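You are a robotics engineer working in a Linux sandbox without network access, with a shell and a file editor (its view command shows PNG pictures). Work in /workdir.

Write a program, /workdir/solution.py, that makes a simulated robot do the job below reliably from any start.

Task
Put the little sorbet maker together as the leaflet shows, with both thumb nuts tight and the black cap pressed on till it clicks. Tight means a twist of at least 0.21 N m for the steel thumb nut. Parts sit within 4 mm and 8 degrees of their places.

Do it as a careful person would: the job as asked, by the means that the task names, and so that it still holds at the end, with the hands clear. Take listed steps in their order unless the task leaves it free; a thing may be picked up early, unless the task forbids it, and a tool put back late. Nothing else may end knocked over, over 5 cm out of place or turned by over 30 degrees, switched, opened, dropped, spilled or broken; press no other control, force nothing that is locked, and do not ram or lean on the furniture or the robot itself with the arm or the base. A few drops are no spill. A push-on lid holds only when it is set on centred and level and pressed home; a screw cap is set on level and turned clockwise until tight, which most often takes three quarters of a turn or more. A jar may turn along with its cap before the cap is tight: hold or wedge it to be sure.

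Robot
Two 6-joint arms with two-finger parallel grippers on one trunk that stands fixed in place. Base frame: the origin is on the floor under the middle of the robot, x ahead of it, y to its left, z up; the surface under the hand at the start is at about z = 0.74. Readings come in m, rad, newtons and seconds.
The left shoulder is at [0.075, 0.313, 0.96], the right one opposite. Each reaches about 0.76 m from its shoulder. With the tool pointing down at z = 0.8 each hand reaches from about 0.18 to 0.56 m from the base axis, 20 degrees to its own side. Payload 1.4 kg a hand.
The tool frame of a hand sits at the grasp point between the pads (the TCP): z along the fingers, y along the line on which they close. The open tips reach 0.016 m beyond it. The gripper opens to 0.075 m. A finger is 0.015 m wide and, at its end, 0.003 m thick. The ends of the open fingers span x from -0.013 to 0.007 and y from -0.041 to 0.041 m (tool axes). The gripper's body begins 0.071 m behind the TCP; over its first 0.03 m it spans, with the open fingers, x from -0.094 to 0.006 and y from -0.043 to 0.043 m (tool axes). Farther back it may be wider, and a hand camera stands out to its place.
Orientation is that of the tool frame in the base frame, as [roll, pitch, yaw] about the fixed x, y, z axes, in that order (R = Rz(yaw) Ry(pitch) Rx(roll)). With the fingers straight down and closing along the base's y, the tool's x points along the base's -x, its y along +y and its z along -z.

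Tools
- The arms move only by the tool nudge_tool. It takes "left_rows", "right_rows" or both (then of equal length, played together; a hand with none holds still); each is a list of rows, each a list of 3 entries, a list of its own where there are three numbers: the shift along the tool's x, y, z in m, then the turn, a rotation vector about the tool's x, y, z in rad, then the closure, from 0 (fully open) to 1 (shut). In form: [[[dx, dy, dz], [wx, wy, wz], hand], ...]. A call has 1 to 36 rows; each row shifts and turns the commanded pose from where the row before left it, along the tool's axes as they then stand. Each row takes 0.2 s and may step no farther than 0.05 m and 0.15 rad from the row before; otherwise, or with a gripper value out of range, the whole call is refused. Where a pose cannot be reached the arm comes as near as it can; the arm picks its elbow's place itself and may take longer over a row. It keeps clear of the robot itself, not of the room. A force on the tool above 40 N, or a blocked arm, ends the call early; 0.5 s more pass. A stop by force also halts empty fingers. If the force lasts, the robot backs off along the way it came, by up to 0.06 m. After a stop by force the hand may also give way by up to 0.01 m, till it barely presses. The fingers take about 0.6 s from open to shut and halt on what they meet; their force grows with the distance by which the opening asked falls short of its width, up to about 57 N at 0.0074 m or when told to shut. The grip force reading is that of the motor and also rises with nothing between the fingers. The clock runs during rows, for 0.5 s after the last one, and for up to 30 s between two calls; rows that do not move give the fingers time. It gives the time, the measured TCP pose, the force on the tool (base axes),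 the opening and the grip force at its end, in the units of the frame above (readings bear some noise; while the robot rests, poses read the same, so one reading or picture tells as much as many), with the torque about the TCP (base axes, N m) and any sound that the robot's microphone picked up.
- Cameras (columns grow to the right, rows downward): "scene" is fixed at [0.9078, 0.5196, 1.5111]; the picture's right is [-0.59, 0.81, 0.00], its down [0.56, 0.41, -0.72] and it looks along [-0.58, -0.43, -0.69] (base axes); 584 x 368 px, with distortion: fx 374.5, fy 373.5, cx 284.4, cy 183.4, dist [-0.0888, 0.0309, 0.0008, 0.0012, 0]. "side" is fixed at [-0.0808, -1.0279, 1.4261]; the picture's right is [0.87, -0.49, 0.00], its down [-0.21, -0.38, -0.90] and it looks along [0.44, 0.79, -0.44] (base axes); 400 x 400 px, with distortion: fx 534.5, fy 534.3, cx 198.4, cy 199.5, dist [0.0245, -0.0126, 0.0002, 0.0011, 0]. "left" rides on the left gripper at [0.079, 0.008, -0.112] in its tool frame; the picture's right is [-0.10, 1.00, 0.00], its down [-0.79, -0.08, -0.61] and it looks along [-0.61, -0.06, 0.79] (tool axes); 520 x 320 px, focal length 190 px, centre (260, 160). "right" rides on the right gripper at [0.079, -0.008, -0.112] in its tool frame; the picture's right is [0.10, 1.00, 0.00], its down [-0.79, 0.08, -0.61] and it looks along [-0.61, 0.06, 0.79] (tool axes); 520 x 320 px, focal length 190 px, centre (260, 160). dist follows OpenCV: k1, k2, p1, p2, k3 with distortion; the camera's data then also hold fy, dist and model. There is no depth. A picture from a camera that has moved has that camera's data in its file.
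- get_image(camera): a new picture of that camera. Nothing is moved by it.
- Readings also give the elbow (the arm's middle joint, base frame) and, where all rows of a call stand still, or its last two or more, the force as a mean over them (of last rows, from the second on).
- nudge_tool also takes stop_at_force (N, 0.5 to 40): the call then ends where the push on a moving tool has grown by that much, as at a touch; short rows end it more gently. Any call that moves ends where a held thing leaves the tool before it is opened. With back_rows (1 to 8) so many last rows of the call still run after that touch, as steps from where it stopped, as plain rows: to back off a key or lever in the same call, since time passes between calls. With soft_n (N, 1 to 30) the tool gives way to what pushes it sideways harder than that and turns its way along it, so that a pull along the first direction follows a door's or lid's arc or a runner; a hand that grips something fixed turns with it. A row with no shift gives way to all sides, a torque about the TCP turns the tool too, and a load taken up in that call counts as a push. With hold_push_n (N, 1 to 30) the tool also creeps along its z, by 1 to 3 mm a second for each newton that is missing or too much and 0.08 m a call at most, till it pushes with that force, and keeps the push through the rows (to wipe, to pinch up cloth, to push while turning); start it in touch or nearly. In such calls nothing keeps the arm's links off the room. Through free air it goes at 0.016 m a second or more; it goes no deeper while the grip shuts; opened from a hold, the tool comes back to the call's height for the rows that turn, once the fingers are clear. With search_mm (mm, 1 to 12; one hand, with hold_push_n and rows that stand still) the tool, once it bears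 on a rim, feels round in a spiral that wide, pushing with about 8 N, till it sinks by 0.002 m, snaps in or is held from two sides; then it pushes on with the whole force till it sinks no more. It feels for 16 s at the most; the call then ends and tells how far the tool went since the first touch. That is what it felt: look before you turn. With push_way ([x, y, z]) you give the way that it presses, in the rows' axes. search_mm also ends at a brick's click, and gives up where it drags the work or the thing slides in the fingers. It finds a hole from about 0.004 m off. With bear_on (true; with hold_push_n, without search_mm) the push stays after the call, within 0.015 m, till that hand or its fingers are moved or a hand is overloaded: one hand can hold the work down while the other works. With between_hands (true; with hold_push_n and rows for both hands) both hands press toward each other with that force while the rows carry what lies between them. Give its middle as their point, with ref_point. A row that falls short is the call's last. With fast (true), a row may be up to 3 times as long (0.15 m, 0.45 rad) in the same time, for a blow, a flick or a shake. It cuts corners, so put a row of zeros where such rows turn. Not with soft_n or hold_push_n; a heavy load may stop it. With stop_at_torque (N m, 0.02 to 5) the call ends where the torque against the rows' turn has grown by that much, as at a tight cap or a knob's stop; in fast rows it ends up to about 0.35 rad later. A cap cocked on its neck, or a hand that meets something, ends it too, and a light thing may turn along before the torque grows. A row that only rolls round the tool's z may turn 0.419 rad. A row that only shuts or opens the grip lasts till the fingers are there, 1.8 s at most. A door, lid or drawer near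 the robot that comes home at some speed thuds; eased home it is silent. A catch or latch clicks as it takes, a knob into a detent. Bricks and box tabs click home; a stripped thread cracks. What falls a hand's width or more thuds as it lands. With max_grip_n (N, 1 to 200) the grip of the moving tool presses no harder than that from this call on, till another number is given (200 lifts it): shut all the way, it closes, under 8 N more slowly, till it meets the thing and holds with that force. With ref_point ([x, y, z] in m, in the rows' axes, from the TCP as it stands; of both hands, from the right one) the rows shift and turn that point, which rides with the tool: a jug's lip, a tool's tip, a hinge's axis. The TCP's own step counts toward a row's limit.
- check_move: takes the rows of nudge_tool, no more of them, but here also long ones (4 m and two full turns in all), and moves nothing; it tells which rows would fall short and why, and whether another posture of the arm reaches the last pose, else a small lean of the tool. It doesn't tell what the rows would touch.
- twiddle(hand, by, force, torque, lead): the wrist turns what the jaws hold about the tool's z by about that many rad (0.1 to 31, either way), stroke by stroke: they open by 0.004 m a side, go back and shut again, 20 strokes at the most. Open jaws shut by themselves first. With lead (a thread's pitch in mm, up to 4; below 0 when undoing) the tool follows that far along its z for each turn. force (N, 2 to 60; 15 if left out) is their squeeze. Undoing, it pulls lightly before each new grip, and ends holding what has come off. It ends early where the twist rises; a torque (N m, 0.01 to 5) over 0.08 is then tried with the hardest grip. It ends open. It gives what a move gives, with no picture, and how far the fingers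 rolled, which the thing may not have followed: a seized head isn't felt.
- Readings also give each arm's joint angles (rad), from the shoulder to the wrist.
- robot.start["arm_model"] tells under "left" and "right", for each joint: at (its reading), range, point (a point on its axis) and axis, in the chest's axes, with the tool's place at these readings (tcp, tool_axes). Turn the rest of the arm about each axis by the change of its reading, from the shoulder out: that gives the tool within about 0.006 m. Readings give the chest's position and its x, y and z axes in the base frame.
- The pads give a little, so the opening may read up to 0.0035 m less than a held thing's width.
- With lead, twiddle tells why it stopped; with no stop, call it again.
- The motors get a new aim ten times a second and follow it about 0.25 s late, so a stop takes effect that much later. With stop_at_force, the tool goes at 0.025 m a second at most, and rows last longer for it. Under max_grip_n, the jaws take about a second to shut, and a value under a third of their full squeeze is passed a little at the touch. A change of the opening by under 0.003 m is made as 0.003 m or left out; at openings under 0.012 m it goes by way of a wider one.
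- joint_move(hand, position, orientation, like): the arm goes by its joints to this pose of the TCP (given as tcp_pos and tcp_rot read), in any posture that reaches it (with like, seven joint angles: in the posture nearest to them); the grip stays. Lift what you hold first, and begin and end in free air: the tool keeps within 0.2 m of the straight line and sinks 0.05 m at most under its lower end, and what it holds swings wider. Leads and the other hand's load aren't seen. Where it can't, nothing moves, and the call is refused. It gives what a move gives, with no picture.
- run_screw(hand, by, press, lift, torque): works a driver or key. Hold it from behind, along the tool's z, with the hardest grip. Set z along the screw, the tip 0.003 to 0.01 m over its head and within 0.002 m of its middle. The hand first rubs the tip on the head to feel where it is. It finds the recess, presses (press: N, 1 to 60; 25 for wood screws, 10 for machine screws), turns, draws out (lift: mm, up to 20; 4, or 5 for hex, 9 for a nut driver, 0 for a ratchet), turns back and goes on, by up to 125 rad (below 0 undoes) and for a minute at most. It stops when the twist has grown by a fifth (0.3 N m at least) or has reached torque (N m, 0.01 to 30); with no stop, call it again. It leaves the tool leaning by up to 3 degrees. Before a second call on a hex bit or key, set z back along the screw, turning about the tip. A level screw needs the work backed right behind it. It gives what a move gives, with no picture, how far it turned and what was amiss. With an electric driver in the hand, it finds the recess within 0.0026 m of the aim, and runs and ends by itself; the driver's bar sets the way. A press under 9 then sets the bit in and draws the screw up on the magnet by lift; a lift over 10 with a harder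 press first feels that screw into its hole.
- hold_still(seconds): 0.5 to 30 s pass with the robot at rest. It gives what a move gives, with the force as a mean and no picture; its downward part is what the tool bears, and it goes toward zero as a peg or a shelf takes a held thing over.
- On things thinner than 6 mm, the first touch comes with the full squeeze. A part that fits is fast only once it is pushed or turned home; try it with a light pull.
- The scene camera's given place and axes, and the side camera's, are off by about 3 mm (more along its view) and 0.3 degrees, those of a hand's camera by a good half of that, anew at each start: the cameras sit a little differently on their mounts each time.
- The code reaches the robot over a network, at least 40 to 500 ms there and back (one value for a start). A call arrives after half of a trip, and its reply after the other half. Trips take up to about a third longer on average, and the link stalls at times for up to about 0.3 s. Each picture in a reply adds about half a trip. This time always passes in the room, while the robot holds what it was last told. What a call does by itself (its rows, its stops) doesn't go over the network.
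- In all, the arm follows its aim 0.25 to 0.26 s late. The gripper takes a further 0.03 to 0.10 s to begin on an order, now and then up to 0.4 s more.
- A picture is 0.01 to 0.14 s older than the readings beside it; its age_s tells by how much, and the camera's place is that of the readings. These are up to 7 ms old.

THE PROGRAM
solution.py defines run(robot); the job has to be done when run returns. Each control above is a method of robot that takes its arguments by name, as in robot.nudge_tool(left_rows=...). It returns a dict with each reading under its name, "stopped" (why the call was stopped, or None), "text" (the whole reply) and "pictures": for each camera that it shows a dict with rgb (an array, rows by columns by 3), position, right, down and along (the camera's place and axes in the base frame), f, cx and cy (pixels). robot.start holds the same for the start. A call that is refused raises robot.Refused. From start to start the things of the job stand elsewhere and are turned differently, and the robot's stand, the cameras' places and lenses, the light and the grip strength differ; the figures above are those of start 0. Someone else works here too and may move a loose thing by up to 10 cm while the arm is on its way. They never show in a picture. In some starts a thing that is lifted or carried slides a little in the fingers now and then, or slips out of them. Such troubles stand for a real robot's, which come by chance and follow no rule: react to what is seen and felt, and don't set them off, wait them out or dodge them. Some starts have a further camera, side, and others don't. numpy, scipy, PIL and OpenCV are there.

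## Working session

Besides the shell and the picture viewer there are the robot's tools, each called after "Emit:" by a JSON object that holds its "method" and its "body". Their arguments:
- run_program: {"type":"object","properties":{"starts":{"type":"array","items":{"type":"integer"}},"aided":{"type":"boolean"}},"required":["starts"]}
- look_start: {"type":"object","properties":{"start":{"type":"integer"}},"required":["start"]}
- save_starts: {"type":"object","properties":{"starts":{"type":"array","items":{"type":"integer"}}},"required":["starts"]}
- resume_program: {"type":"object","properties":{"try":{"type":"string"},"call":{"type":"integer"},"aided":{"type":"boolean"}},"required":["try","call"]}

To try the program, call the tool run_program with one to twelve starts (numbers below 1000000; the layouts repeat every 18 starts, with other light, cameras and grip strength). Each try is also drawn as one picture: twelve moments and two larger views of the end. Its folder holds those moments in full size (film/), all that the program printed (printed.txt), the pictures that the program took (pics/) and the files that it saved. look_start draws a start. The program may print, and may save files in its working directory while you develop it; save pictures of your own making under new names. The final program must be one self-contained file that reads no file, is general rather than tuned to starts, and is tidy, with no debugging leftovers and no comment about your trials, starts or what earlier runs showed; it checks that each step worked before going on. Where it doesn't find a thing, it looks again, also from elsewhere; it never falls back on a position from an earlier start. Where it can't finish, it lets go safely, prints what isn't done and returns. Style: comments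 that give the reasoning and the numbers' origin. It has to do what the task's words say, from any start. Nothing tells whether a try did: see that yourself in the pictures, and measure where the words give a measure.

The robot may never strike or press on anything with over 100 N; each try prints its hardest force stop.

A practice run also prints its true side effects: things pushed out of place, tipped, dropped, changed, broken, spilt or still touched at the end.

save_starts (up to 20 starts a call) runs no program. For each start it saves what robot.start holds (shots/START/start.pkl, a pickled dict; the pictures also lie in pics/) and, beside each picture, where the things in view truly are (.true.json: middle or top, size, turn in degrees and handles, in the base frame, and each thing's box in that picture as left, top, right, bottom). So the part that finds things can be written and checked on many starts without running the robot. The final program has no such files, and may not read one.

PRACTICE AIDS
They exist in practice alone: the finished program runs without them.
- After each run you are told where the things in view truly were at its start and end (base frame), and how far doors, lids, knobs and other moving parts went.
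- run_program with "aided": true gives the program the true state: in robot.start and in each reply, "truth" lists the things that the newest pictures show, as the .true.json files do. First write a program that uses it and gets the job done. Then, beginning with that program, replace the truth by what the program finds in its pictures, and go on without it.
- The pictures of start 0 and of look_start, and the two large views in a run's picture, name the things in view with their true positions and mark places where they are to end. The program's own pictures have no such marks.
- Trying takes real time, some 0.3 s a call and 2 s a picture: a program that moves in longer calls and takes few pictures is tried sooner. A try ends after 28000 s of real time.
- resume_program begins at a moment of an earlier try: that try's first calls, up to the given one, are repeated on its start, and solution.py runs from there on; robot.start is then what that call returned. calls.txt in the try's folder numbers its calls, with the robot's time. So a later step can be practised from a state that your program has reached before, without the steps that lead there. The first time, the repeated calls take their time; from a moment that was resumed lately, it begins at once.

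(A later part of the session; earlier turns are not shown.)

```bash
cd /workdir; cat src/f_parts.py src/g_fit.py src/h_find.py
```

```text
# ----------------------------------------------------------------------------
# The parts, measured (mm) by fitting these shapes to close pictures of them.
# Each has its origin under its axis and z up, as it is to sit in the end.
# ----------------------------------------------------------------------------
TABLE = 0.74
STUD_X, STUD_TOP = 98, 197


def pail_shape():
    pail = Shape("pail", 2.5, folds=2)
    pail.turned([(0, 0), (71, 0), (83, 141), (74, 141), (63, 15), (0, 15)], smooth=[4])
    for radius, z in ((73, 16), (74, 31), (80.5, 106), (81.5, 120)):     # the two hoops
        pail.circle(radius, z)
    pail.turned([(51, 15), (51, 30), (43.3, 30), (43.3, 15)], smooth=[0, 3])    # the ring for the can
    for side in (1, -1):
        pail.box(sorted((80 * side, 113 * side)), 28.5, (159, 172))
        pail.box(sorted((80 * side, 88 * side)), 28, (87, 159))
        pail.turned([(4, 172), (4, STUD_TOP - 0.5), (0, STUD_TOP - 0.5)], at=(STUD_X * side, 0))
    return pail.paint(GREEN, [(x, y, 166) for x in (-106, -87, 87, 106) for y in (-9, 9)])


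def dasher_shape():
    dasher = Shape("dasher", folds=2).turned([(5.9, 6), (5.9, 165), (0, 165)], smooth=[0])
    dasher.box(9, 9, (165, 185)).turned([(3.4, 185), (3.4, 196), (0, 196)])
    dasher.box(73, 6, (0, 6)).box(6, 73, (0, 6))
    for side in (1, -1):
        blade = sorted((24.2 * side, 35.9 * side))
        dasher.box(blade, 6.3, (8, 103)).box(6.3, blade, (8, 67))
    return dasher


def bridge_shape():
    bridge = Shape("bridge", 2, folds=2).box(224, 30, (0, 12))
    for x, radius in ((-STUD_X, 4.9), (0, 7), (STUD_X, 4.9)):
        bridge.circle(radius, 0, (x, 0)).circle(radius, 12, (x, 0))
    return bridge.paint(GREEN, [(x, y, 8) for x in (-80, -55, -25, 25, 55, 80) for y in (-7, 7)])


def crank_shape():
    crank = Shape("crank", 1.2, folds=1).box(24, 24, (0, 18)).box((12, 73.5), 13.7, (11, 17))
    crank.outline(rectangle(10, 10), 0).outline(rectangle(10, 10), 18)
    crank.paint(GREEN, [(-8, 0, 9), (0, 8, 9), (0, -8, 9), (20, 0, 14), (35, 0, 14)])
    crank.paint(RED, [(66, 0, z) for z in (32, 40, 48, 56)])
    return crank.turned([(5.5, 17), (11, 34.5), (11, 57), (6, 66), (0, 66)], at=(66, 0), smooth=[1])


def bench_shape():
    """The fixed board for the small parts, and what stands round it and must be left alone."""
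    bench = Shape("bench", 4, folds=1).box((-160, 30), 250, (0, 8))
    for x, y, top in (((-20, 20), (55, 65), 20), ((-20, 20), (-65, -55), 20), ((-82, -42), (-42, -32), 19)):
        bench.box(x, y, (8, top))
    bench.box((-172, -122), (190, 480), (0, 8)).circle(68, 4, (-27, 256)).edge((67, -270, 0), (67, 150, 0))
    # The other kit's roof, column and small parts, and the other leaflets, which lean toward the robot.
    for x, y, top in (((-97, 43), (186, 326), 36), ((-164, -130), (202, 234), 94), ((-165, -129), (245, 480), 40),
                      ((67, 300), (-750, -272), 268), ((67, 300), (152, 650), 268)):
        bench.slab(x, y, (0, top))
    # Our leaflet leans back.
    bench.block(np.array([(x, y, z) for y in (-272, 152) for x, z in ((67, 0), (255, 268), (300, 268), (300, 0))]) * MM)
    return bench


BENCH, PAIL, DASHER, BRIDGE, CRANK = bench_shape(), pail_shape(), dasher_shape(), bridge_shape(), crank_shape()
BOARD = Shape("board", 2, folds=1).box((-160, 30), 250, (0, 8))
CAN = Shape("can", 2).turned([(0, 0), (42, 0), (42, 135), (40, 135), (40, 2), (0, 2)], smooth=[4])
LID = Shape("lid").turned([(0, 0), (38.5, 0), (38.5, 7), (46, 7), (46, 10.5), (14, 10.5), (14, 27), (6.7, 27),
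                           (6.7, 0)], smooth=[2, 8])
NUT = Shape("nut", 1, folds=6).prism(hexagon(25), 7, 18).turned([(4, 0), (9, 0), (9, 7)]).circle(4, 18)
CAP = Shape("cap", 1).turned([(0, 0), (10.9, 0), (10.9, 16), (0, 20)]).paint(BLACK, grid([5, 5, 0], 5) + [0, 0, 10])


def level_axes(step, end=180):
    angle = np.arange(0, end, step) * DEG
    return np.c_[np.cos(angle), np.sin(angle), 0 * angle]


# The can is wider than the gripper opens, so it is taken by its wall. A higher cost marks a less firm hold.
CAN.pinch((41, 0, 124), EX, 2)
DASHER.pinch((0, 0, 154), level_axes(15), 12)
LID.pinch((0, 0, 20), EX, 28)
BRIDGE.pinch((0, 0, 7), EY, 30).pinch((0, 0, 6), EZ, 12, cost=3)
CRANK.pinch((0, 0, 11), EY, 24).pinch((66, 0, 46), level_axes(15), 22, cost=1).pinch((0, 0, 9), EZ, 18, cost=3)
NUT.pinch((0, 0, 13), EY, 25).pinch((0, 0, 12.5), EX, 28.9, cost=3)
CAP.pinch((0, 0, 10), EX, 22)

# ----------------------------------------------------------------------------
# Fitting shapes to pictures. Most parts are bright steel that mirrors the room,
# so only edges count, whichever side of them is the lighter.
# ----------------------------------------------------------------------------
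def edge_offsets(view, pixels, normals, reach):
    """For each point the likeliest edge across it: its offset (px) and strength (0 to 1)."""
    steps = np.arange(-np.ceil(2.5 * reach + 1.5), np.ceil(2.5 * reach + 1.5) + 0.1, 0.5)
    sideways = np.array([-1.0, 0, 1])[:, None, None, None] * (normals[:, ::-1] * [1, -1])[:, None]
    profile = sample(view.colour, pixels[:, None] + steps[:, None] * normals[:, None] + sideways).mean(0)
    slope, steps = norm(profile[:, 2:] - profile[:, :-2]), steps[2:-2]
    before, middle, after = slope[:, :-2], slope[:, 1:-1], slope[:, 2:]
    strength = middle ** 2 / (middle ** 2 + view.faint ** 2) * ((middle > before) & (middle >= after))
    # A strong edge has a weak halo beside it, which must not be taken for one.
    strength *= np.minimum(1, 2 * middle / (maximum_filter1d(middle, 11, axis=1) + 1e-6)) ** 2
    pick = np.arange(len(pixels)), (strength * np.exp(-0.5 * (steps / reach) ** 2)).argmax(1)
    fine = 0.25 * (after - before)[pick] / np.maximum((2 * middle - before - after)[pick], 1e-6)
    return steps[pick[1]] + np.clip(fine, -0.25, 0.25), strength[pick]


def edge_equations(views, bodies, others, reach):
    """Normal equations for the poses of the cameras and then of the bodies.

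    Each body gets a score (the share of its edges that is seen where it should
    be) and the number of its edge points in sight.
    """
    size = 6 * (len(views) + len(bodies))
    H, g = np.zeros((size, size)), np.zeros(size)
    for i, body in enumerate(bodies, len(views)):
        found = body.seen = 0.0
        for k, view in enumerate(views):
            points, pixels, normals, weights = visible_edges(view, body, [b for b in (*bodies, *others) if b is not body])
            if len(points) == 0:
                continue
            offset, strength = edge_offsets(view, pixels, normals, reach)
            found += weights @ (strength * np.exp(-0.5 * (offset / 0.7) ** 2))
            body.seen += weights.sum()
            weights = weights * strength / (1 + (offset / reach) ** 2) ** 2 / (0.5 * reach) ** 2
            by_point = (normals[:, None] @ view.by_point(points))[:, 0]
            J = np.c_[-by_point, -np.cross(points - view.camera[:3, 3], by_point),
                      by_point, np.cross(points - body.position, by_point)]
            index = np.r_[6 * k:6 * k + 6, 6 * i:6 * i + 6]
            H[np.ix_(index, index)] += J.T * weights @ J
            g[index] -= J.T @ (weights * offset)
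        body.score = found / (body.seen + 3)
    return H, g


def fit(views, bodies, others=(), reaches=(3, 2, 1.5, 1, 1, 0.8)):
    """Move the bodies till their edges lie on those in the pictures.

    The cameras may give a little too; returns their poses.
    """
    stiffness = np.concatenate([VIEW_SPREAD] * len(views) + [b.spread for b in bodies]) ** -2
    expected, rests = [b.pose for b in bodies], np.zeros((len(views), 6))
    for reach in reaches:
        H, g = edge_equations(views, bodies, others, reach)
        off = np.concatenate([*rests, *(difference(b.pose, T) for b, T in zip(bodies, expected))])
        steps = -np.linalg.solve(H + np.diag(stiffness), g + stiffness * off).reshape(-1, 6)
        rests += steps[:len(views)]
        for view, rest in zip(views, rests):
            view.place(view.rest + rest)
        for body, step in zip(bodies, steps[len(views):]):
            body.pose = moved(body.pose, step)
    cameras = [view.camera for view in views]
    for view in views:
        view.place(view.rest)
    return cameras


def edge_field(colour, faint):
    """Edge strength times (cos, sin) of twice the edge normal's angle; clutter averages out in it."""
    gx, gy = (cv2.Sobel(colour, cv2.CV_32F, *order, scale=1 / 8) for order in ((1, 0), (0, 1)))
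    xx, yy, xy = (cv2.transform(product, np.ones((1, 3))) for product in (gx * gx, gy * gy, gx * gy))
    return np.dstack([xx - yy, 2 * xy]) / (cv2.dilate(xx + yy, np.ones((3, 3))) + faint ** 2)[..., None]


def doubled(normals):
    return np.c_[normals[:, 0] ** 2 - normals[:, 1] ** 2, 2 * normals[:, 0] * normals[:, 1]]


def search(views, shape, poses, shifts, others=()):
    """Try each pose with each shift (base axes); returns the best pose and its score."""
    scores = np.zeros((len(poses), len(shifts)))
    for score, pose in zip(scores, poses):
        total = 3.0
        for view in views:
            points, pixels, normals, weights = visible_edges(view, Body(shape, pose), others)
            if len(points) < 5:
                continue
            # Over a small range the outline only moves in the picture, so one map serves all shifts.
            middle = points.mean(0)
            moves = view.project(middle + shifts)[0] - view.project(middle)[0]
            margin = min(int(np.abs(moves).max()) + 2, 60)
            low = np.floor(pixels.min(0)).astype(int)
            template = np.zeros((*(pixels.max(0) - low + 2).astype(int)[::-1], 2), np.float32)
            np.add.at(template, tuple(np.round(pixels - low).astype(int).T[::-1]), weights[:, None] * doubled(normals))
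            size = np.array(template.shape[1::-1]) + 2 * margin
            window = cv2.warpAffine(view.field, np.c_[np.eye(2), margin - low], size, flags=cv2.INTER_NEAREST)
            score += sample(cv2.matchTemplate(window, template, cv2.TM_CCORR), moves + margin)
            total += weights.sum()
        score /= total
    i, k = np.unravel_index(scores.argmax(), scores.shape)
    return shift(shifts[k]) @ poses[i], scores[i, k]


class Plan:
    """The pictures laid over each other on level planes. An edge shows sharply only at its true height."""
    CELL, LAYER, BINS = 2 * MM, 3 * MM, 8
    BORDER = 85     # empty cells all round, for shapes that stick out of the plan

    def __init__(self, views, low, high):
        self.views, self.layers = views, {}
        self.low, self.size = np.array(low), np.ceil((np.array(high) - low) / self.CELL).astype(int)

    def layer(self, k):
        """At the height k * LAYER, maps of level edges by direction, of upright edges, and of the tints."""
        if k in self.layers:
            return self.layers[k]
        size, corner = self.size, np.r_[self.low, k * self.LAYER]
        total, count = np.zeros((6, *size[::-1]), np.float32), np.zeros(size[::-1], np.float32)
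        for view in self.views:
            away = corner - view.camera[:3, 3]
            x, y = np.meshgrid(*(np.float32(away[i] + self.CELL * np.arange(size[i])) for i in (0, 1)), sparse=True)
            R = view.camera[:3, :3]
            lens = np.array([[view.f, 0, view.centre[0]], [0, view.f, view.centre[1]], [0, 0, 1]])
            warp = lens @ R.T @ np.c_[self.CELL * EX, self.CELL * EY, away]
            colour, tints, clear = (cv2.warpPerspective(image, warp, size, flags=cv2.WARP_INVERSE_MAP | cv2.INTER_LINEAR)
                                    for image in (view.colour, view.tints, view.clear))
            # Steep views from near count most; what lies behind the camera does not count.
            squared, height = x * x + y * y + np.float32(1e-4), float(max(-away[2], 1e-3))
            weight = height / (squared + (height ** 2 + 0.01)) ** 1.5 * (clear > 0.99)
            weight *= float(R[0, 2]) * x + float(R[1, 2]) * y > 0.03 + height * R[2, 2]
            cos, sin = np.moveaxis(edge_field(colour, view.faint), 2, 0) * weight
            # An upright edge points away from the spot under the camera.
            total[:3] += [cos, sin, ((y * y - x * x) * cos - 2 * x * y * sin) / squared]
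            total[3:] += np.moveaxis(tints, 2, 0) * weight
            count += weight
        cos, sin, *others = (cv2.GaussianBlur(200 * t / (count + 3), (0, 0), 0.7) for t in total)
        angles = 2 * np.pi * np.arange(self.BINS) / self.BINS
        maps = np.int16([cos * float(np.cos(a)) + sin * float(np.sin(a)) for a in angles] + others)
        self.layers[k] = np.pad(maps, ((0, 0), (self.BORDER,) * 2, (self.BORDER,) * 2))
        return self.layers[k]

    def scan(self, shape, poses, others, count):
        """Slide the poses (given at x = y = 0) over the plan; returns the likeliest few free places."""
        best, which = np.zeros(self.size[::-1], np.float32), np.zeros(self.size[::-1], int)
        for i, pose in enumerate(poses):
            eye = apply(inv(pose), pose[:3, 3] + [-0.4, 0, 1])
            points, tangents = shape.edges_from(eye)
            keep = ~shape.hides(eye, points)
            points, tangents = points[keep], tangents[keep] @ pose[:3, :3].T
            maps = np.round(np.arctan2(tangents[:, 0], -tangents[:, 1]) / np.pi * self.BINS).astype(int) % self.BINS
            steep = np.abs(tangents[:, 2]) > 0.8
            maps[steep] = self.BINS
            # Signs of each kind must show, or any straight line on the table would pass for a part.
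            kinds = [(points[own], maps[own], own.mean() ** 0.5)
                     for own in (steep, ~steep & ((maps + 2) % 8 < 4), ~steep & ((maps + 2) % 8 >= 4)) if own.any()]
            kinds += [(spots, np.full(len(spots), self.BINS + 1 + tint), 0.4) for tint, spots in shape.spots.items()]
            score = 0
            for points, maps, weight in kinds:
                picks = np.unique(np.linspace(0, len(points) - 1, 60).astype(int))
                cells = np.round(apply(pose, points[picks]) / [self.CELL, self.CELL, self.LAYER]).astype(int)
                total = np.zeros(self.size[::-1], np.int16)
                for (x, y, k), m in zip(cells + [self.BORDER, self.BORDER, 0], maps[picks]):
                    total += self.layer(k)[m, y:y + self.size[1], x:x + self.size[0]]
                score = score + weight * cv2.log(np.maximum(total, 0) / np.float32(200 * len(picks)) + np.float32(0.03))
            score = np.exp(score / sum(weight for *_, weight in kinds))
            which[score > best] = i
            best = np.maximum(best, score)
        y, x = np.nonzero(best == cv2.dilate(best, np.ones((9, 9))))
        places = (shift(*(self.low + self.CELL * np.array([x[k], y[k]])), 0) @ poses[which[y[k], x[k]]]
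                  for k in np.argsort(-best[y, x])[:500])
        return list(itertools.islice((pose for pose in places if has_room(shape, pose, others)), count))


def has_room(shape, pose, others):
    """Whether a shape's middle keeps out of the other things."""
    middle = apply(pose, shape.points.mean(0, keepdims=True))
    return all(other.shape.distance(apply(inv(other.pose), middle))[0] > 2 * MM for other in others)


def tinted(views, body):
    """How well the tint that shows least is seen where the body should have it (0 to 1)."""
    shares = [1.0]
    for tint, spots in body.shape.spots.items():
        pixels = [view.project(apply(body.pose, spots))[0] for view in views]
        clear = np.array([sample(view.clear, p) for view, p in zip(views, pixels)])
        seen = np.array([sample(view.tints, p)[:, tint] for view, p in zip(views, pixels)])
        shares.append((clear * seen).sum() / (clear.sum() + 0.1))
    return min(shares)


def best_views(views, body, others, count):
    """The views that show most of a body."""
    shown = [visible_edges(view, body, others)[3].sum() for view in views]
    return [views[k] for k in np.argsort(shown)[::-1][:count] if shown[k] > 3]


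def refine(views, shape, pose, others, reach=0.006, turn=0.0):
    """The body that fits best within about reach (m) and turn (rad) of pose."""
    views = best_views(views, Body(shape, pose), others, 7)
    middle = shift(shape.middle)
    turns = grid([turn, turn, turn * (shape.folds > 0)], max(turn, 1e-3))
    poses = [pose @ moved(middle, np.r_[0, 0, 0, t]) @ inv(middle) for t in turns]
    pose, _ = search(views, shape, poses, grid([reach] * 3, max(reach / 8, MM)), others)
    body = Body(shape, pose, [0.004] * 3 + [0.1] * 3)
    fit(views, [body], others)
    return body


# ----------------------------------------------------------------------------
# Finding a part anywhere on the table.
# ----------------------------------------------------------------------------
def resting(shape, step, leans, floors):
    """Poses in all headings (step in degrees), for each lean (pitch, roll) and floor (mm over the table)."""
    poses = []
    for pitch, roll in leans:
        lean = spin(1, pitch * DEG) @ spin(0, roll * DEG)
        lean = shift(-apply(lean, shape.middle)) @ lean
        folds = (shape.folds or 360) if pitch == roll == 0 else 1
        poses += [upright([0, 0, TABLE + floor * MM - apply(lean, shape.points)[:, 2].min()], yaw * DEG) @ lean
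                  for floor in floors for yaw in np.arange(0, 360 / folds, step)]
    return poses


def likely_poses(shape):
    """The usual poses of a shape, then the rarer ones. Small parts may lie on the board (8 mm) or lean on a rib."""
    tipped = [(30, 0), (60, 0), (0, 60), (90, 0), (0, 90), (120, 0), (180, 0)]
    if shape is BENCH:
        return [[upright([0, 0, TABLE], yaw * DEG) for yaw in range(-3, 4)]]
    if shape is PAIL:
        return [resting(shape, 3, [(0, 0)], [0])]
    if shape is BRIDGE:
        return [resting(shape, 2, [(0, 0)], [0, 8, 20]) + resting(shape, 2, [(0, 22)], [8]),
                resting(shape, 2, [(0, 22), (3, 0), (0, 90)], [0, 12])]
    if shape is CRANK:
        return [resting(shape, 5, [(8, 0), (16, 0)], [0, 8]) + resting(shape, 5, [(0.1, 0)], [8]), resting(shape, 5, [(0, 88), (0, -88), (-40, 180)], [0, 8])]
    if shape in (NUT, CAP):
        return [resting(shape, 12, [(0, 0)], [0, 8]), resting(shape, 18, tipped, [0, 8])]
    return [resting(shape, 6, [(0, 0)], [0]), resting(shape, 4, [(0, 180)] + [(0, roll) for roll in (90, 80)], [0])]


def merit(views, body, others):
    """How well a fitted body explains the pictures; one that floats or is sunk in the table is no find."""
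    floor = apply(body.pose, body.shape.points)[:, 2].min() - TABLE
    if body.shape in (BENCH, PAIL, CAN, LID, DASHER):
        floor /= 5      # these are found before the table's height is known well
    highest = 0.022 if body.shape in (BRIDGE, CRANK) else 0.011
    misplaced = max(-0.002 - floor, floor - highest, 0) / 0.004
    tint = tinted(best_views(views, body, others, 7), body)
    return body.score * min(1, 0.3 + tint) * np.exp(-misplaced ** 2)


# Over 18 layouts, true finds had a merit above this and false ones one below it.
SURE = {BENCH: 0.48, PAIL: 0.5, CAN: 0.5, DASHER: 0.5, LID: 0.65, BRIDGE: 0.68, CRANK: 0.55, NUT: 0.61, CAP: 0.58}


def find(plan, shape, others):
    """The body of this shape that the plan's pictures show best, with its merit as its score."""
    def tried(pose, turn):
        body = refine(plan.views, shape, pose, others, turn=turn)
        body.score = merit(plan.views, body, others) * has_room(shape, body.pose, others)
        return body

    best = Body(shape, None)
    for poses in likely_poses(shape):
        places = plan.scan(BOARD if shape is BENCH else shape, poses, others, 2 if shape is PAIL else 6)
        found = [tried(pose, 0.0) for pose in places]
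        found.sort(key=lambda body: -body.score)
        if found and found[0].score < SURE[shape] + 0.05 and shape not in (BENCH, PAIL):
            found += [tried(body.pose, 0.2) for body in found[:2]]
        best = max([best, *found], key=lambda body: body.score)
        if best.score > SURE[shape]:
            break
    return best
```

```bash
cd /workdir; cat src/h_plan.py src/i_grasp.py src/j_scene.py
```

```text
# ----------------------------------------------------------------------------
# Keeping clear of things. The arm is a set of balls: rows of x, y, z, radius.
# ----------------------------------------------------------------------------
FAR = 0.04          # clearance beyond this is not told apart
# The trunk's beam, its mast and the two arms' feet, as check_move shows them, with 8 mm to spare.
TRUNK = Shape("trunk").slab((-300, 158), (-545, 545), (0, 860)).slab((-200, -10), (-85, 85), (0, 2000))
for _y in (-300, 300):
    TRUNK.slab((0, 116), (_y - 56, _y + 56), (800, 1008))
OTHER_ARM_GAP = 0.04    # the robot stops an arm that comes this near the other


def hand_balls(opening):
    """The fingers as points, then the gripper's body, its motor and the camera on its rod (tool frame)."""
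    balls = []
    for z in np.r_[16, 11, 6, 0, -7:-70:-10.3] * MM:
        x0, x1, thick = (np.interp(-z, -FINGER[:, 0], FINGER[:, k]) for k in (1, 2, 3))
        # Far from the tips an error in the hand's lean tells more, so they get some room.
        balls += [[x, side * (opening / 2 + y), z, max(-0.06 * z, 0)] for side in (1, -1) for y in (0, thick)
                  for x in np.linspace(x0, x1, 2 + int((x1 - x0) / 0.016))]
    balls += [[x, y, -0.087, 0.023] for x in np.linspace(-0.078, -0.006, 4) for y in (-0.028, 0, 0.028)]
    balls += [[-0.044, 0, z, 0.038] for z in (-0.115, -0.14, -0.166)]
    balls += [[x, 0, -0.125, 0.014] for x in (0, 0.02, 0.04, 0.06)] + [[0.084, 0, -0.12, 0.026]]
    return np.array(balls)


def link_centres(frames, first, count):
    """Points along the link that starts at a joint."""
    share = np.linspace(0, 1, count)[:, None]
    return frames[..., first, None, :3, 3] * (1 - share) + frames[..., first + 1, None, :3, 3] * share


def arm_balls(frames, hand):
    """Centres and radii of the hand's balls and then of the wrist's, the forearm's and the upper arm's."""
    links = [link_centres(frames, 3, 3), link_centres(frames, 2, 8), link_centres(frames, 1, 8)]
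    return np.concatenate([apply(frames[..., 6, :, :], hand[:, :3])] + links, -2), np.r_[hand[:, 3], [0.042] * 19]


def gap_to(bodies, centres, radii):
    """The least gap between balls (..., n, 3) and bodies or the table."""
    gaps = np.minimum(centres[..., 2] - TABLE - radii, FAR)
    reach = np.broadcast_to(radii, gaps.shape)
    for body in bodies:
        back = inv(body.pose)
        own = (centres.reshape(-1, 3) @ back[:3, :3].T + back[:3, 3]).reshape(centres.shape)
        near = np.maximum(body.shape.low - own, own - body.shape.high).max(-1) < reach + FAR
        if near.any():
            gaps[near] = np.minimum(gaps[near], body.shape.distance(own[near]) - reach[near])
    return gaps.min(-1)


class Room:
    """The space that one arm has, among some bodies and the other arm in some postures."""

    def __init__(self, arm, bodies, opening, carried=None, other=None):
        self.arm, self.bodies = arm, bodies
        self.hand = hand_balls(opening)
        if carried is not None:
            self.hand = np.vstack([np.c_[carried, np.zeros(len(carried))], self.hand])
        self.other = other

    def gap(self, q):
        """Clearance (m) of each posture in q; below zero where it collides."""
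        q = np.atleast_2d(q)
        centres, radii = arm_balls(self.arm.true_frames(q, 0.0, 0.0), self.hand)
        gaps = gap_to(self.bodies, centres[:, :-8], (radii + 0.005 * (radii > 0.01))[:-8])
        # The robot judges its own body by its readings.
        frames = joint_frames(self.arm.side, q)
        centres = arm_balls(frames, self.hand)[0]
        gaps = np.minimum(gaps, gap_to([Body(TRUNK, np.eye(4))], centres[:, :-8], radii[:-8]) + 0.008)
        # Only the hand's outlying parts can meet the own arm.
        tips = np.linalg.norm(self.hand[:, :3] - [-0.044, 0, -0.166], axis=1) > 0.11
        some = np.flatnonzero(tips)[::-3]
        own = norm(centres[:, some, None] - centres[:, None, -16:]) - radii[some, None] - radii[-16:]
        gaps = np.minimum(gaps, own.min((1, 2)))
        if self.other is not None:
            some = np.flatnonzero((radii > 0.01) | (np.arange(len(radii)) % 8 == 0))
            low, high = centres.min((0, 1)) - 0.15, centres.max((0, 1)) + 0.15
            for centre, radius in zip(*self.other):
                if np.all((centre > low) & (centre < high)):
                    apart = (norm(centres[:, some] - centre) - radii[some]).min(1) - radius
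                    gaps = np.minimum(gaps, apart - OTHER_ARM_GAP + 0.005)
        return gaps

    def route(self, start, goal, rng, wanted=0.018):
        """Joint corners of a clear way, by two random trees grown toward each other."""
        ends = np.array([start, goal])
        end_gaps = self.gap(ends)

        def clear(a, b):
            # Near a tight start or goal the way may be as tight as they are.
            path = np.linspace(a, b, 2 + int(np.abs(b - a).max() / 0.025))
            needed = (end_gaps - 0.002 + 0.03 * np.abs(path[:, None] - ends).max(2)).min(1)
            return np.all(self.gap(path) >= np.minimum(needed, wanted))

        if clear(start, goal):
            return [goal]
        trees = [[[start]], [[goal]]]   # each node is kept as the way that leads to it
        for attempt in range(1500):
            mine, theirs = trees[attempt % 2], trees[1 - attempt % 2]
            sample_q = np.clip(start + rng.random() * (goal - start) + rng.normal(0, 0.45, 6), Q_MIN + 0.1, Q_MAX - 0.1)
            way = min(mine, key=lambda w: norm(w[-1] - sample_q))
            q = way[-1] + (sample_q - way[-1]) * min(1, rng.uniform(0.15, 0.7) / norm(sample_q - way[-1]))
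            if not clear(way[-1], q):
                continue
            mine.append(way + [q])
            rest = min(theirs, key=lambda w: norm(w[-1] - q))
            if clear(q, rest[-1]):
                corners = mine[-1] + rest[::-1] if attempt % 2 == 0 else rest + mine[-1][::-1]
                short = [0]
                while short[-1] < len(corners) - 1:
                    short.append(next(k for k in range(len(corners) - 1, short[-1], -1)
                                      if k == short[-1] + 1 or clear(corners[short[-1]], corners[k])))
                return [corners[k] for k in short[1:]]
        raise Trouble("no clear way was found")


# ----------------------------------------------------------------------------
# Choosing how to take a part, so that the same hold also lets it be set down.
# ----------------------------------------------------------------------------
# The fingers open by this much more than the part is wide; the second is for tight places, at a cost.
SLACKS = ((0.016, 0.0), (0.009, 2.0))


def symmetries(shape):
    return spin(2, np.arange(shape.folds or 24) * 2 * np.pi / (shape.folds or 24))


@functools.cache
def holds(shape):
    """For each pinch: its width, the hand's poses in the part's frame, and their costs."""
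    found = []
    for centre, axis, width, cost in shape.pinches:
        across = EZ if abs(axis[2]) < 0.5 else EX
        frames = [make_pose(centre, np.c_[np.cross(y, across), y, across]) for y in (axis, -axis)]
        # The finger narrows to its tip, so the deeper the part sits the better; its middle is at x = -2.5 mm.
        leans, depths = (a.ravel() for a in np.meshgrid(np.arange(0, 360, 6) * DEG, np.arange(1, 14, 3) * MM))
        hands = np.concatenate([frame @ spin(1, leans) @ shift(np.c_[0 * depths + 2.5 * MM, 0 * depths, -depths])
                                for frame in frames])
        costs = cost + np.tile(depths / 0.008, 2) ** 2
        # Nothing but the pads may touch the part; inside the can they do so with their edges.
        balls, aloft = hand_balls(width + (0.016 if shape is CAN else 0.006)), shift(0, 0, 1)
        free = gap_to([Body(shape, aloft)], apply(aloft @ hands, balls[:, :3]), balls[:, 3]) > 0.002
        found.append((width, hands[free], costs[free]))
    return found


def way_in(hands):
    """The direction from which open fingers come: as upright as it can be along the pads."""
    y = hands[..., :3, 1]
    return unit(EZ - y * y[..., 2:])


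def stance_cost(room, hands, lifts):
    """How awkward it is to have the hand at each pose, and lifted from it by each of lifts; inf if it cannot be."""
    costs = np.where((hands[:, 2, 2] < -0.1) & (np.abs(hands[:, 2, 1]) < 0.6), 3 * hands[:, 2, 1] ** 2, np.inf)
    postures = []
    for lift in [np.zeros((len(hands), 3)), *lifts]:
        fine = np.flatnonzero(np.isfinite(costs))
        q = np.zeros((len(hands), 6))
        if len(fine):
            q[fine] = room.arm.solve(shift(np.broadcast_to(lift, (len(hands), 3))[fine]) @ hands[fine])
        spare = joint_room(q)
        costs += np.where(spare > 0.05, (0.1 / np.maximum(spare, 0.05)) ** 2, np.inf) / (1 + len(lifts))
        postures.append(q)
    for q, least in zip(postures, [1.5 * MM] + [4 * MM] * len(lifts)):
        fine = np.flatnonzero(np.isfinite(costs))
        for part in np.array_split(fine, len(fine) // 300 + 1) if len(fine) else ():
            gaps = room.gap(q[part])
            costs[part] += np.where(gaps > least, (2 * least / np.maximum(gaps, least)) ** 2, np.inf)
    return costs


class Move:
    """One way to carry a part: the arm, its opening, the hand's pose in the part's frame, and where the part goes."""

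    def __init__(self, cost, arm=None, width=None, opening=None, hand=None, goal=None):
        self.cost, self.arm, self.width, self.opening, self.hand, self.goal = cost, arm, width, opening, hand, goal


def hover_height(body, hands):
    """How far to lift the hand till its fingers are 20 mm clear of the part."""
    return np.maximum(apply(body.pose, body.shape.points)[:, 2].max() - hands[..., 2, 3], 0) + 0.036


def plan_move(arms, room_for, body, goals, rise, worst=np.inf):
    """The least awkward move of body to one of the goals, which it has to reach from rise (m) above."""
    best, turns = Move(worst), symmetries(body.shape)
    for (slack, tight), (width, hands, costs), arm in itertools.product(SLACKS, holds(body.shape), arms):
        hands, costs = hands[costs + tight < best.cost], costs[costs + tight < best.cost] + tight
        if len(hands) == 0:
            continue
        room = room_for(arm, width + slack, without=[body])
        taking = (body.pose @ turns @ hands[:, None]).reshape(-1, 4, 4)
        taking = stance_cost(room, taking, [way_in(taking) * hover_height(body, taking)[:, None]]).reshape(len(hands), -1)
        fine = costs + taking.min(1) < best.cost
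        if not fine.any():
            continue
        hands, costs, taking = hands[fine], costs[fine], taking[fine]
        setting = stance_cost(room, (goals @ hands[:, None]).reshape(-1, 4, 4), [rise * EZ]).reshape(len(hands), -1)
        costs = costs + taking.min(1) + setting.min(1)
        k = costs.argmin()
        if costs[k] < best.cost:
            turn = turns[taking[k].argmin()]
            best = Move(costs[k], arm, width, width + slack, turn @ hands[k], goals[setting[k].argmin()] @ inv(turn))
    return best


# ----------------------------------------------------------------------------
# The scene: moving about in it, looking at it and keeping track of its things.
# ----------------------------------------------------------------------------
# Postures of the left arm (the right one mirrors them). The survey's were picked so that their pictures cover
# the table and together pin down the arm's errors; the hand stays above everything that can stand there.
MIRROR = {"left": np.ones(6), "right": np.array([-1, 1, 1, 1, -1, -1])}
PARK = np.array([0.95, -0.15, 0.1, 1.2, 0.0, 0.0])
SURVEY = np.array([[-0.05, 0.08, 0.03, 1.38, -0.26, 0.05], [-0.44, 0.17, 0.22, 1.28, 0.86, 0.44],
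                   [-0.60, 0.31, 0.04, 1.35, 0.68, 1.42], [-0.55, 0.59, -0.57, 0.98, -0.44, 1.59],
                   [-0.27, -0.47, 0.69, 0.72, 0.39, 1.47], [-0.24, -0.79, 0.28, 1.32, -0.11, 1.43],
                   [-0.18, -0.59, 0.72, 0.73, -0.01, -0.35], [-0.86, 0.73, -0.97, 1.37, 0.21, 0.02],
                   [-0.81, 0.50, -0.44, 1.25, 0.03, -0.63], [-0.76, 0.32, -0.21, 1.28, -0.11, -1.09],
                   [-0.30, -0.14, 0.82, -0.17, -0.79, -1.19], [0.82, 0.38, -0.07, 1.38, -0.67, -1.46]])
# Before anything is found: as high as the tallest part, and as the leaflets beyond x = 0.52 m.
UNSEEN = Body(Shape("unseen").slab((180, 900), (-800, 800), (700, 945)).slab((520, 900), (-800, 800), (700, 1010)),
              np.eye(4))


# The part of the table on which things may lie (x, y).
AREA = np.array([0.18, -0.6]), np.array([0.68, 0.6])
# A part that seems to lean by less than this (degrees) stands upright; small parts' fits are the least sure.
LEAST_LEAN = {PAIL: 5, CAN: 5, DASHER: 5, LID: 5, BRIDGE: 2, NUT: 8, CAP: 10}


def arm_as_body(arm):
    """What an arm hides from the other hand's camera."""
    frames, cube = arm.true_frames(arm.q, arm.play, arm.load), grid([1, 1, 1], 1)
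    shape = Shape("arm").slab((-82, -6), (-36, 36), (-210, -105)).slab((-6, 108), (-24, 24), (-146, -96))
    for corners in gripper_corners(arm.opening):
        shape.block((corners[:, None] + 1.5 * MM * cube).reshape(-1, 3))
    for joint in (2, 3):
        shape.block((apply(inv(frames[6]), frames[joint:joint + 2, :3, 3])[:, None] + 0.035 * cube).reshape(-1, 3))
    return Body(shape, frames[6])


def set_upright(body):
    if tilt(body.pose) < LEAST_LEAN.get(body.shape, 0) * DEG:
        middle = shift(body.shape.middle)
        body.pose = upright((body.pose @ middle)[:3, 3], heading(body.pose)) @ inv(middle)


class Scene:
    def __init__(self, robot):
        self.robot = robot
        self.arms = [Arm(robot, side) for side in SHOULDER]
        self.rng = np.random.default_rng(0)
        self.things = [UNSEEN]
        self.last_view = {}

    def other(self, arm):
        return self.arms[arm is self.arms[0]]

    def but(self, *bodies):
        for arm in self.arms:
            if arm.held:
                arm.held.pose = arm.pose @ arm.grip
        return [body for body in self.things if body not in bodies]

    def room(self, arm, opening=None, without=(), postures=()):
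        """The space for arm with the fingers at opening; the other arm may also take these postures."""
        other = self.other(arm)
        centres, radii = arm_balls(joint_frames(other.side, np.array([other.q, *postures])), hand_balls(other.opening))
        big = radii > 0.01
        return Room(arm, self.but(arm.held, *without), arm.opening if opening is None else opening,
                    apply(arm.grip, arm.held.shape.skin()) if arm.held else None,
                    (centres[:, big].reshape(-1, 3), np.tile(radii[big], len(centres))))

    def travel(self, arm, q):
        """Go to a posture by a clear way."""
        if not joint_room(q) > 0:
            raise Trouble(f"the {arm.side} arm cannot reach where it has to go")
        for attempt in range(3):
            stopped = arm.glide(self.room(arm).route(arm.goal, q, self.rng))
            if not stopped and np.abs(arm.goal - arm.q).max() < 0.06:
                arm.learn(0.4)
                return
            print('TRAVEL', stopped, arm.goal - arm.q, arm.reply['text'][:300])
            arm.aim, arm.goal = forward(arm.side, arm.q), arm.q.copy()
            arm.resync()
        raise Trouble(f"the {arm.side} arm did not get where it was sent ({stopped})")

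    def park(self, arm):
        if np.abs(arm.goal - PARK * MIRROR[arm.side]).max() > 0.01:
            self.travel(arm, PARK * MIRROR[arm.side])

    def look(self, arm):
        view = self.last_view[arm] = View(arm, self.robot.get_image(camera=arm.side)["pictures"][arm.side])
        view.blockers = [arm_as_body(self.other(arm))]
        arm.q = view.q      # the camera's reading is the less noisy one
        return view

    def lookouts(self, arm, centre, room, far=0.36, count=80):
        """Views that the arm's camera could have of centre, from postures drawn at random."""
        q = self.rng.uniform(np.maximum(Q_MIN + 0.12, -1.5), np.minimum(Q_MAX - 0.12, 1.5), (60000, 6))
        x, y, z = apply(inv(forward(arm.side, q) @ arm.mount()), centre[None])[:, 0].T
        # The gripper covers the picture's lower middle.
        q = q[(z > 0.13) & (z < far) & (np.abs(x) < 0.6 * z) & (y < -0.1 * z) & (y > -0.6 * z)][:500]
        views = []
        for posture in q[room.gap(q) > 0.02][:count] if len(q) else ():
            view = copy.copy(self.last_view[arm])
            view.q, view.blockers = posture, [arm_as_body(self.other(arm))]
            view.place(np.zeros(6))
            views.append(view)
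        return views

    def look_over(self, low, high, count, views=()):
        """Take count more pictures of a part of the table, each of what the others have shown least."""
        middle = np.r_[(low + high) / 2, TABLE + 0.012]
        cells = middle + grid(np.r_[(high - low) / 2, 0], max(0.02, (high - low).max() / 30))

        def shown(view):
            away = view.camera[:3, 3] - cells
            return in_sight(view, cells, self.things) * np.sqrt(np.abs(unit(away)[:, 2])) * np.minimum(0.25 / norm(away), 1) ** 2

        taken, sight = [], 0.15 + sum(shown(view) for view in views) + np.zeros(len(cells))
        options = [view for arm in self.arms for centre in cells[self.rng.choice(len(cells), 3)]
                   for view in self.lookouts(arm, centre, self.room(arm), count=25)]
        gains = [shown(view) for view in options]
        for _ in range(min(count, len(options))):
            # Pictures from nearly the same place add little.
            fresh = [min([1] + [norm(view.camera[:3, 3] - old.camera[:3, 3]) / 0.12 for old in taken]) for view in options]
            k = np.argmax(np.log1p(gains / sight).sum(1) * fresh)
            sight += gains[k]
            taken.append(options[k])
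        new = []
        for arm in self.arms:
            for view in sorted((view for view in taken if view.arm is arm), key=lambda view: view.q[5]):
                self.park(self.other(arm))
                self.travel(arm, view.q)
                new.append(self.look(arm))
        return new

    def survey(self):
        """Calibrate the arms and find the bench and all the parts."""
        for arm in self.arms:
            if arm.pose[2, 3] < 0.99:
                arm.follow(arm.straight(shift(0, 0, 1.0 - arm.pose[2, 3]) @ arm.target))
        for arm in self.arms:
            self.park(arm)
        views = []
        for arm in self.arms:
            for q in SURVEY:
                self.travel(arm, q * MIRROR[arm.side])
                views.append(self.look(arm))
            self.park(arm)
        tracks = calibrate(self.arms, views)
        plan, found = Plan(views, *AREA), []
        for shape in (BENCH, PAIL, CAN, LID, DASHER):
            found.append(find(plan, shape, found))
        level(self.arms, views, tracks, found)
        self.things = found
        plan = Plan(views, *AREA)
        for shape in (BRIDGE, CRANK, CAP, NUT, NUT):
            self.things.append(find(plan, shape, self.things))
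        for body in self.things:
            set_upright(body)
            print(body.shape.name, body.position.round(4), round(heading(body.pose) / DEG), round(tilt(body.pose) / DEG), round(body.score, 2))
```

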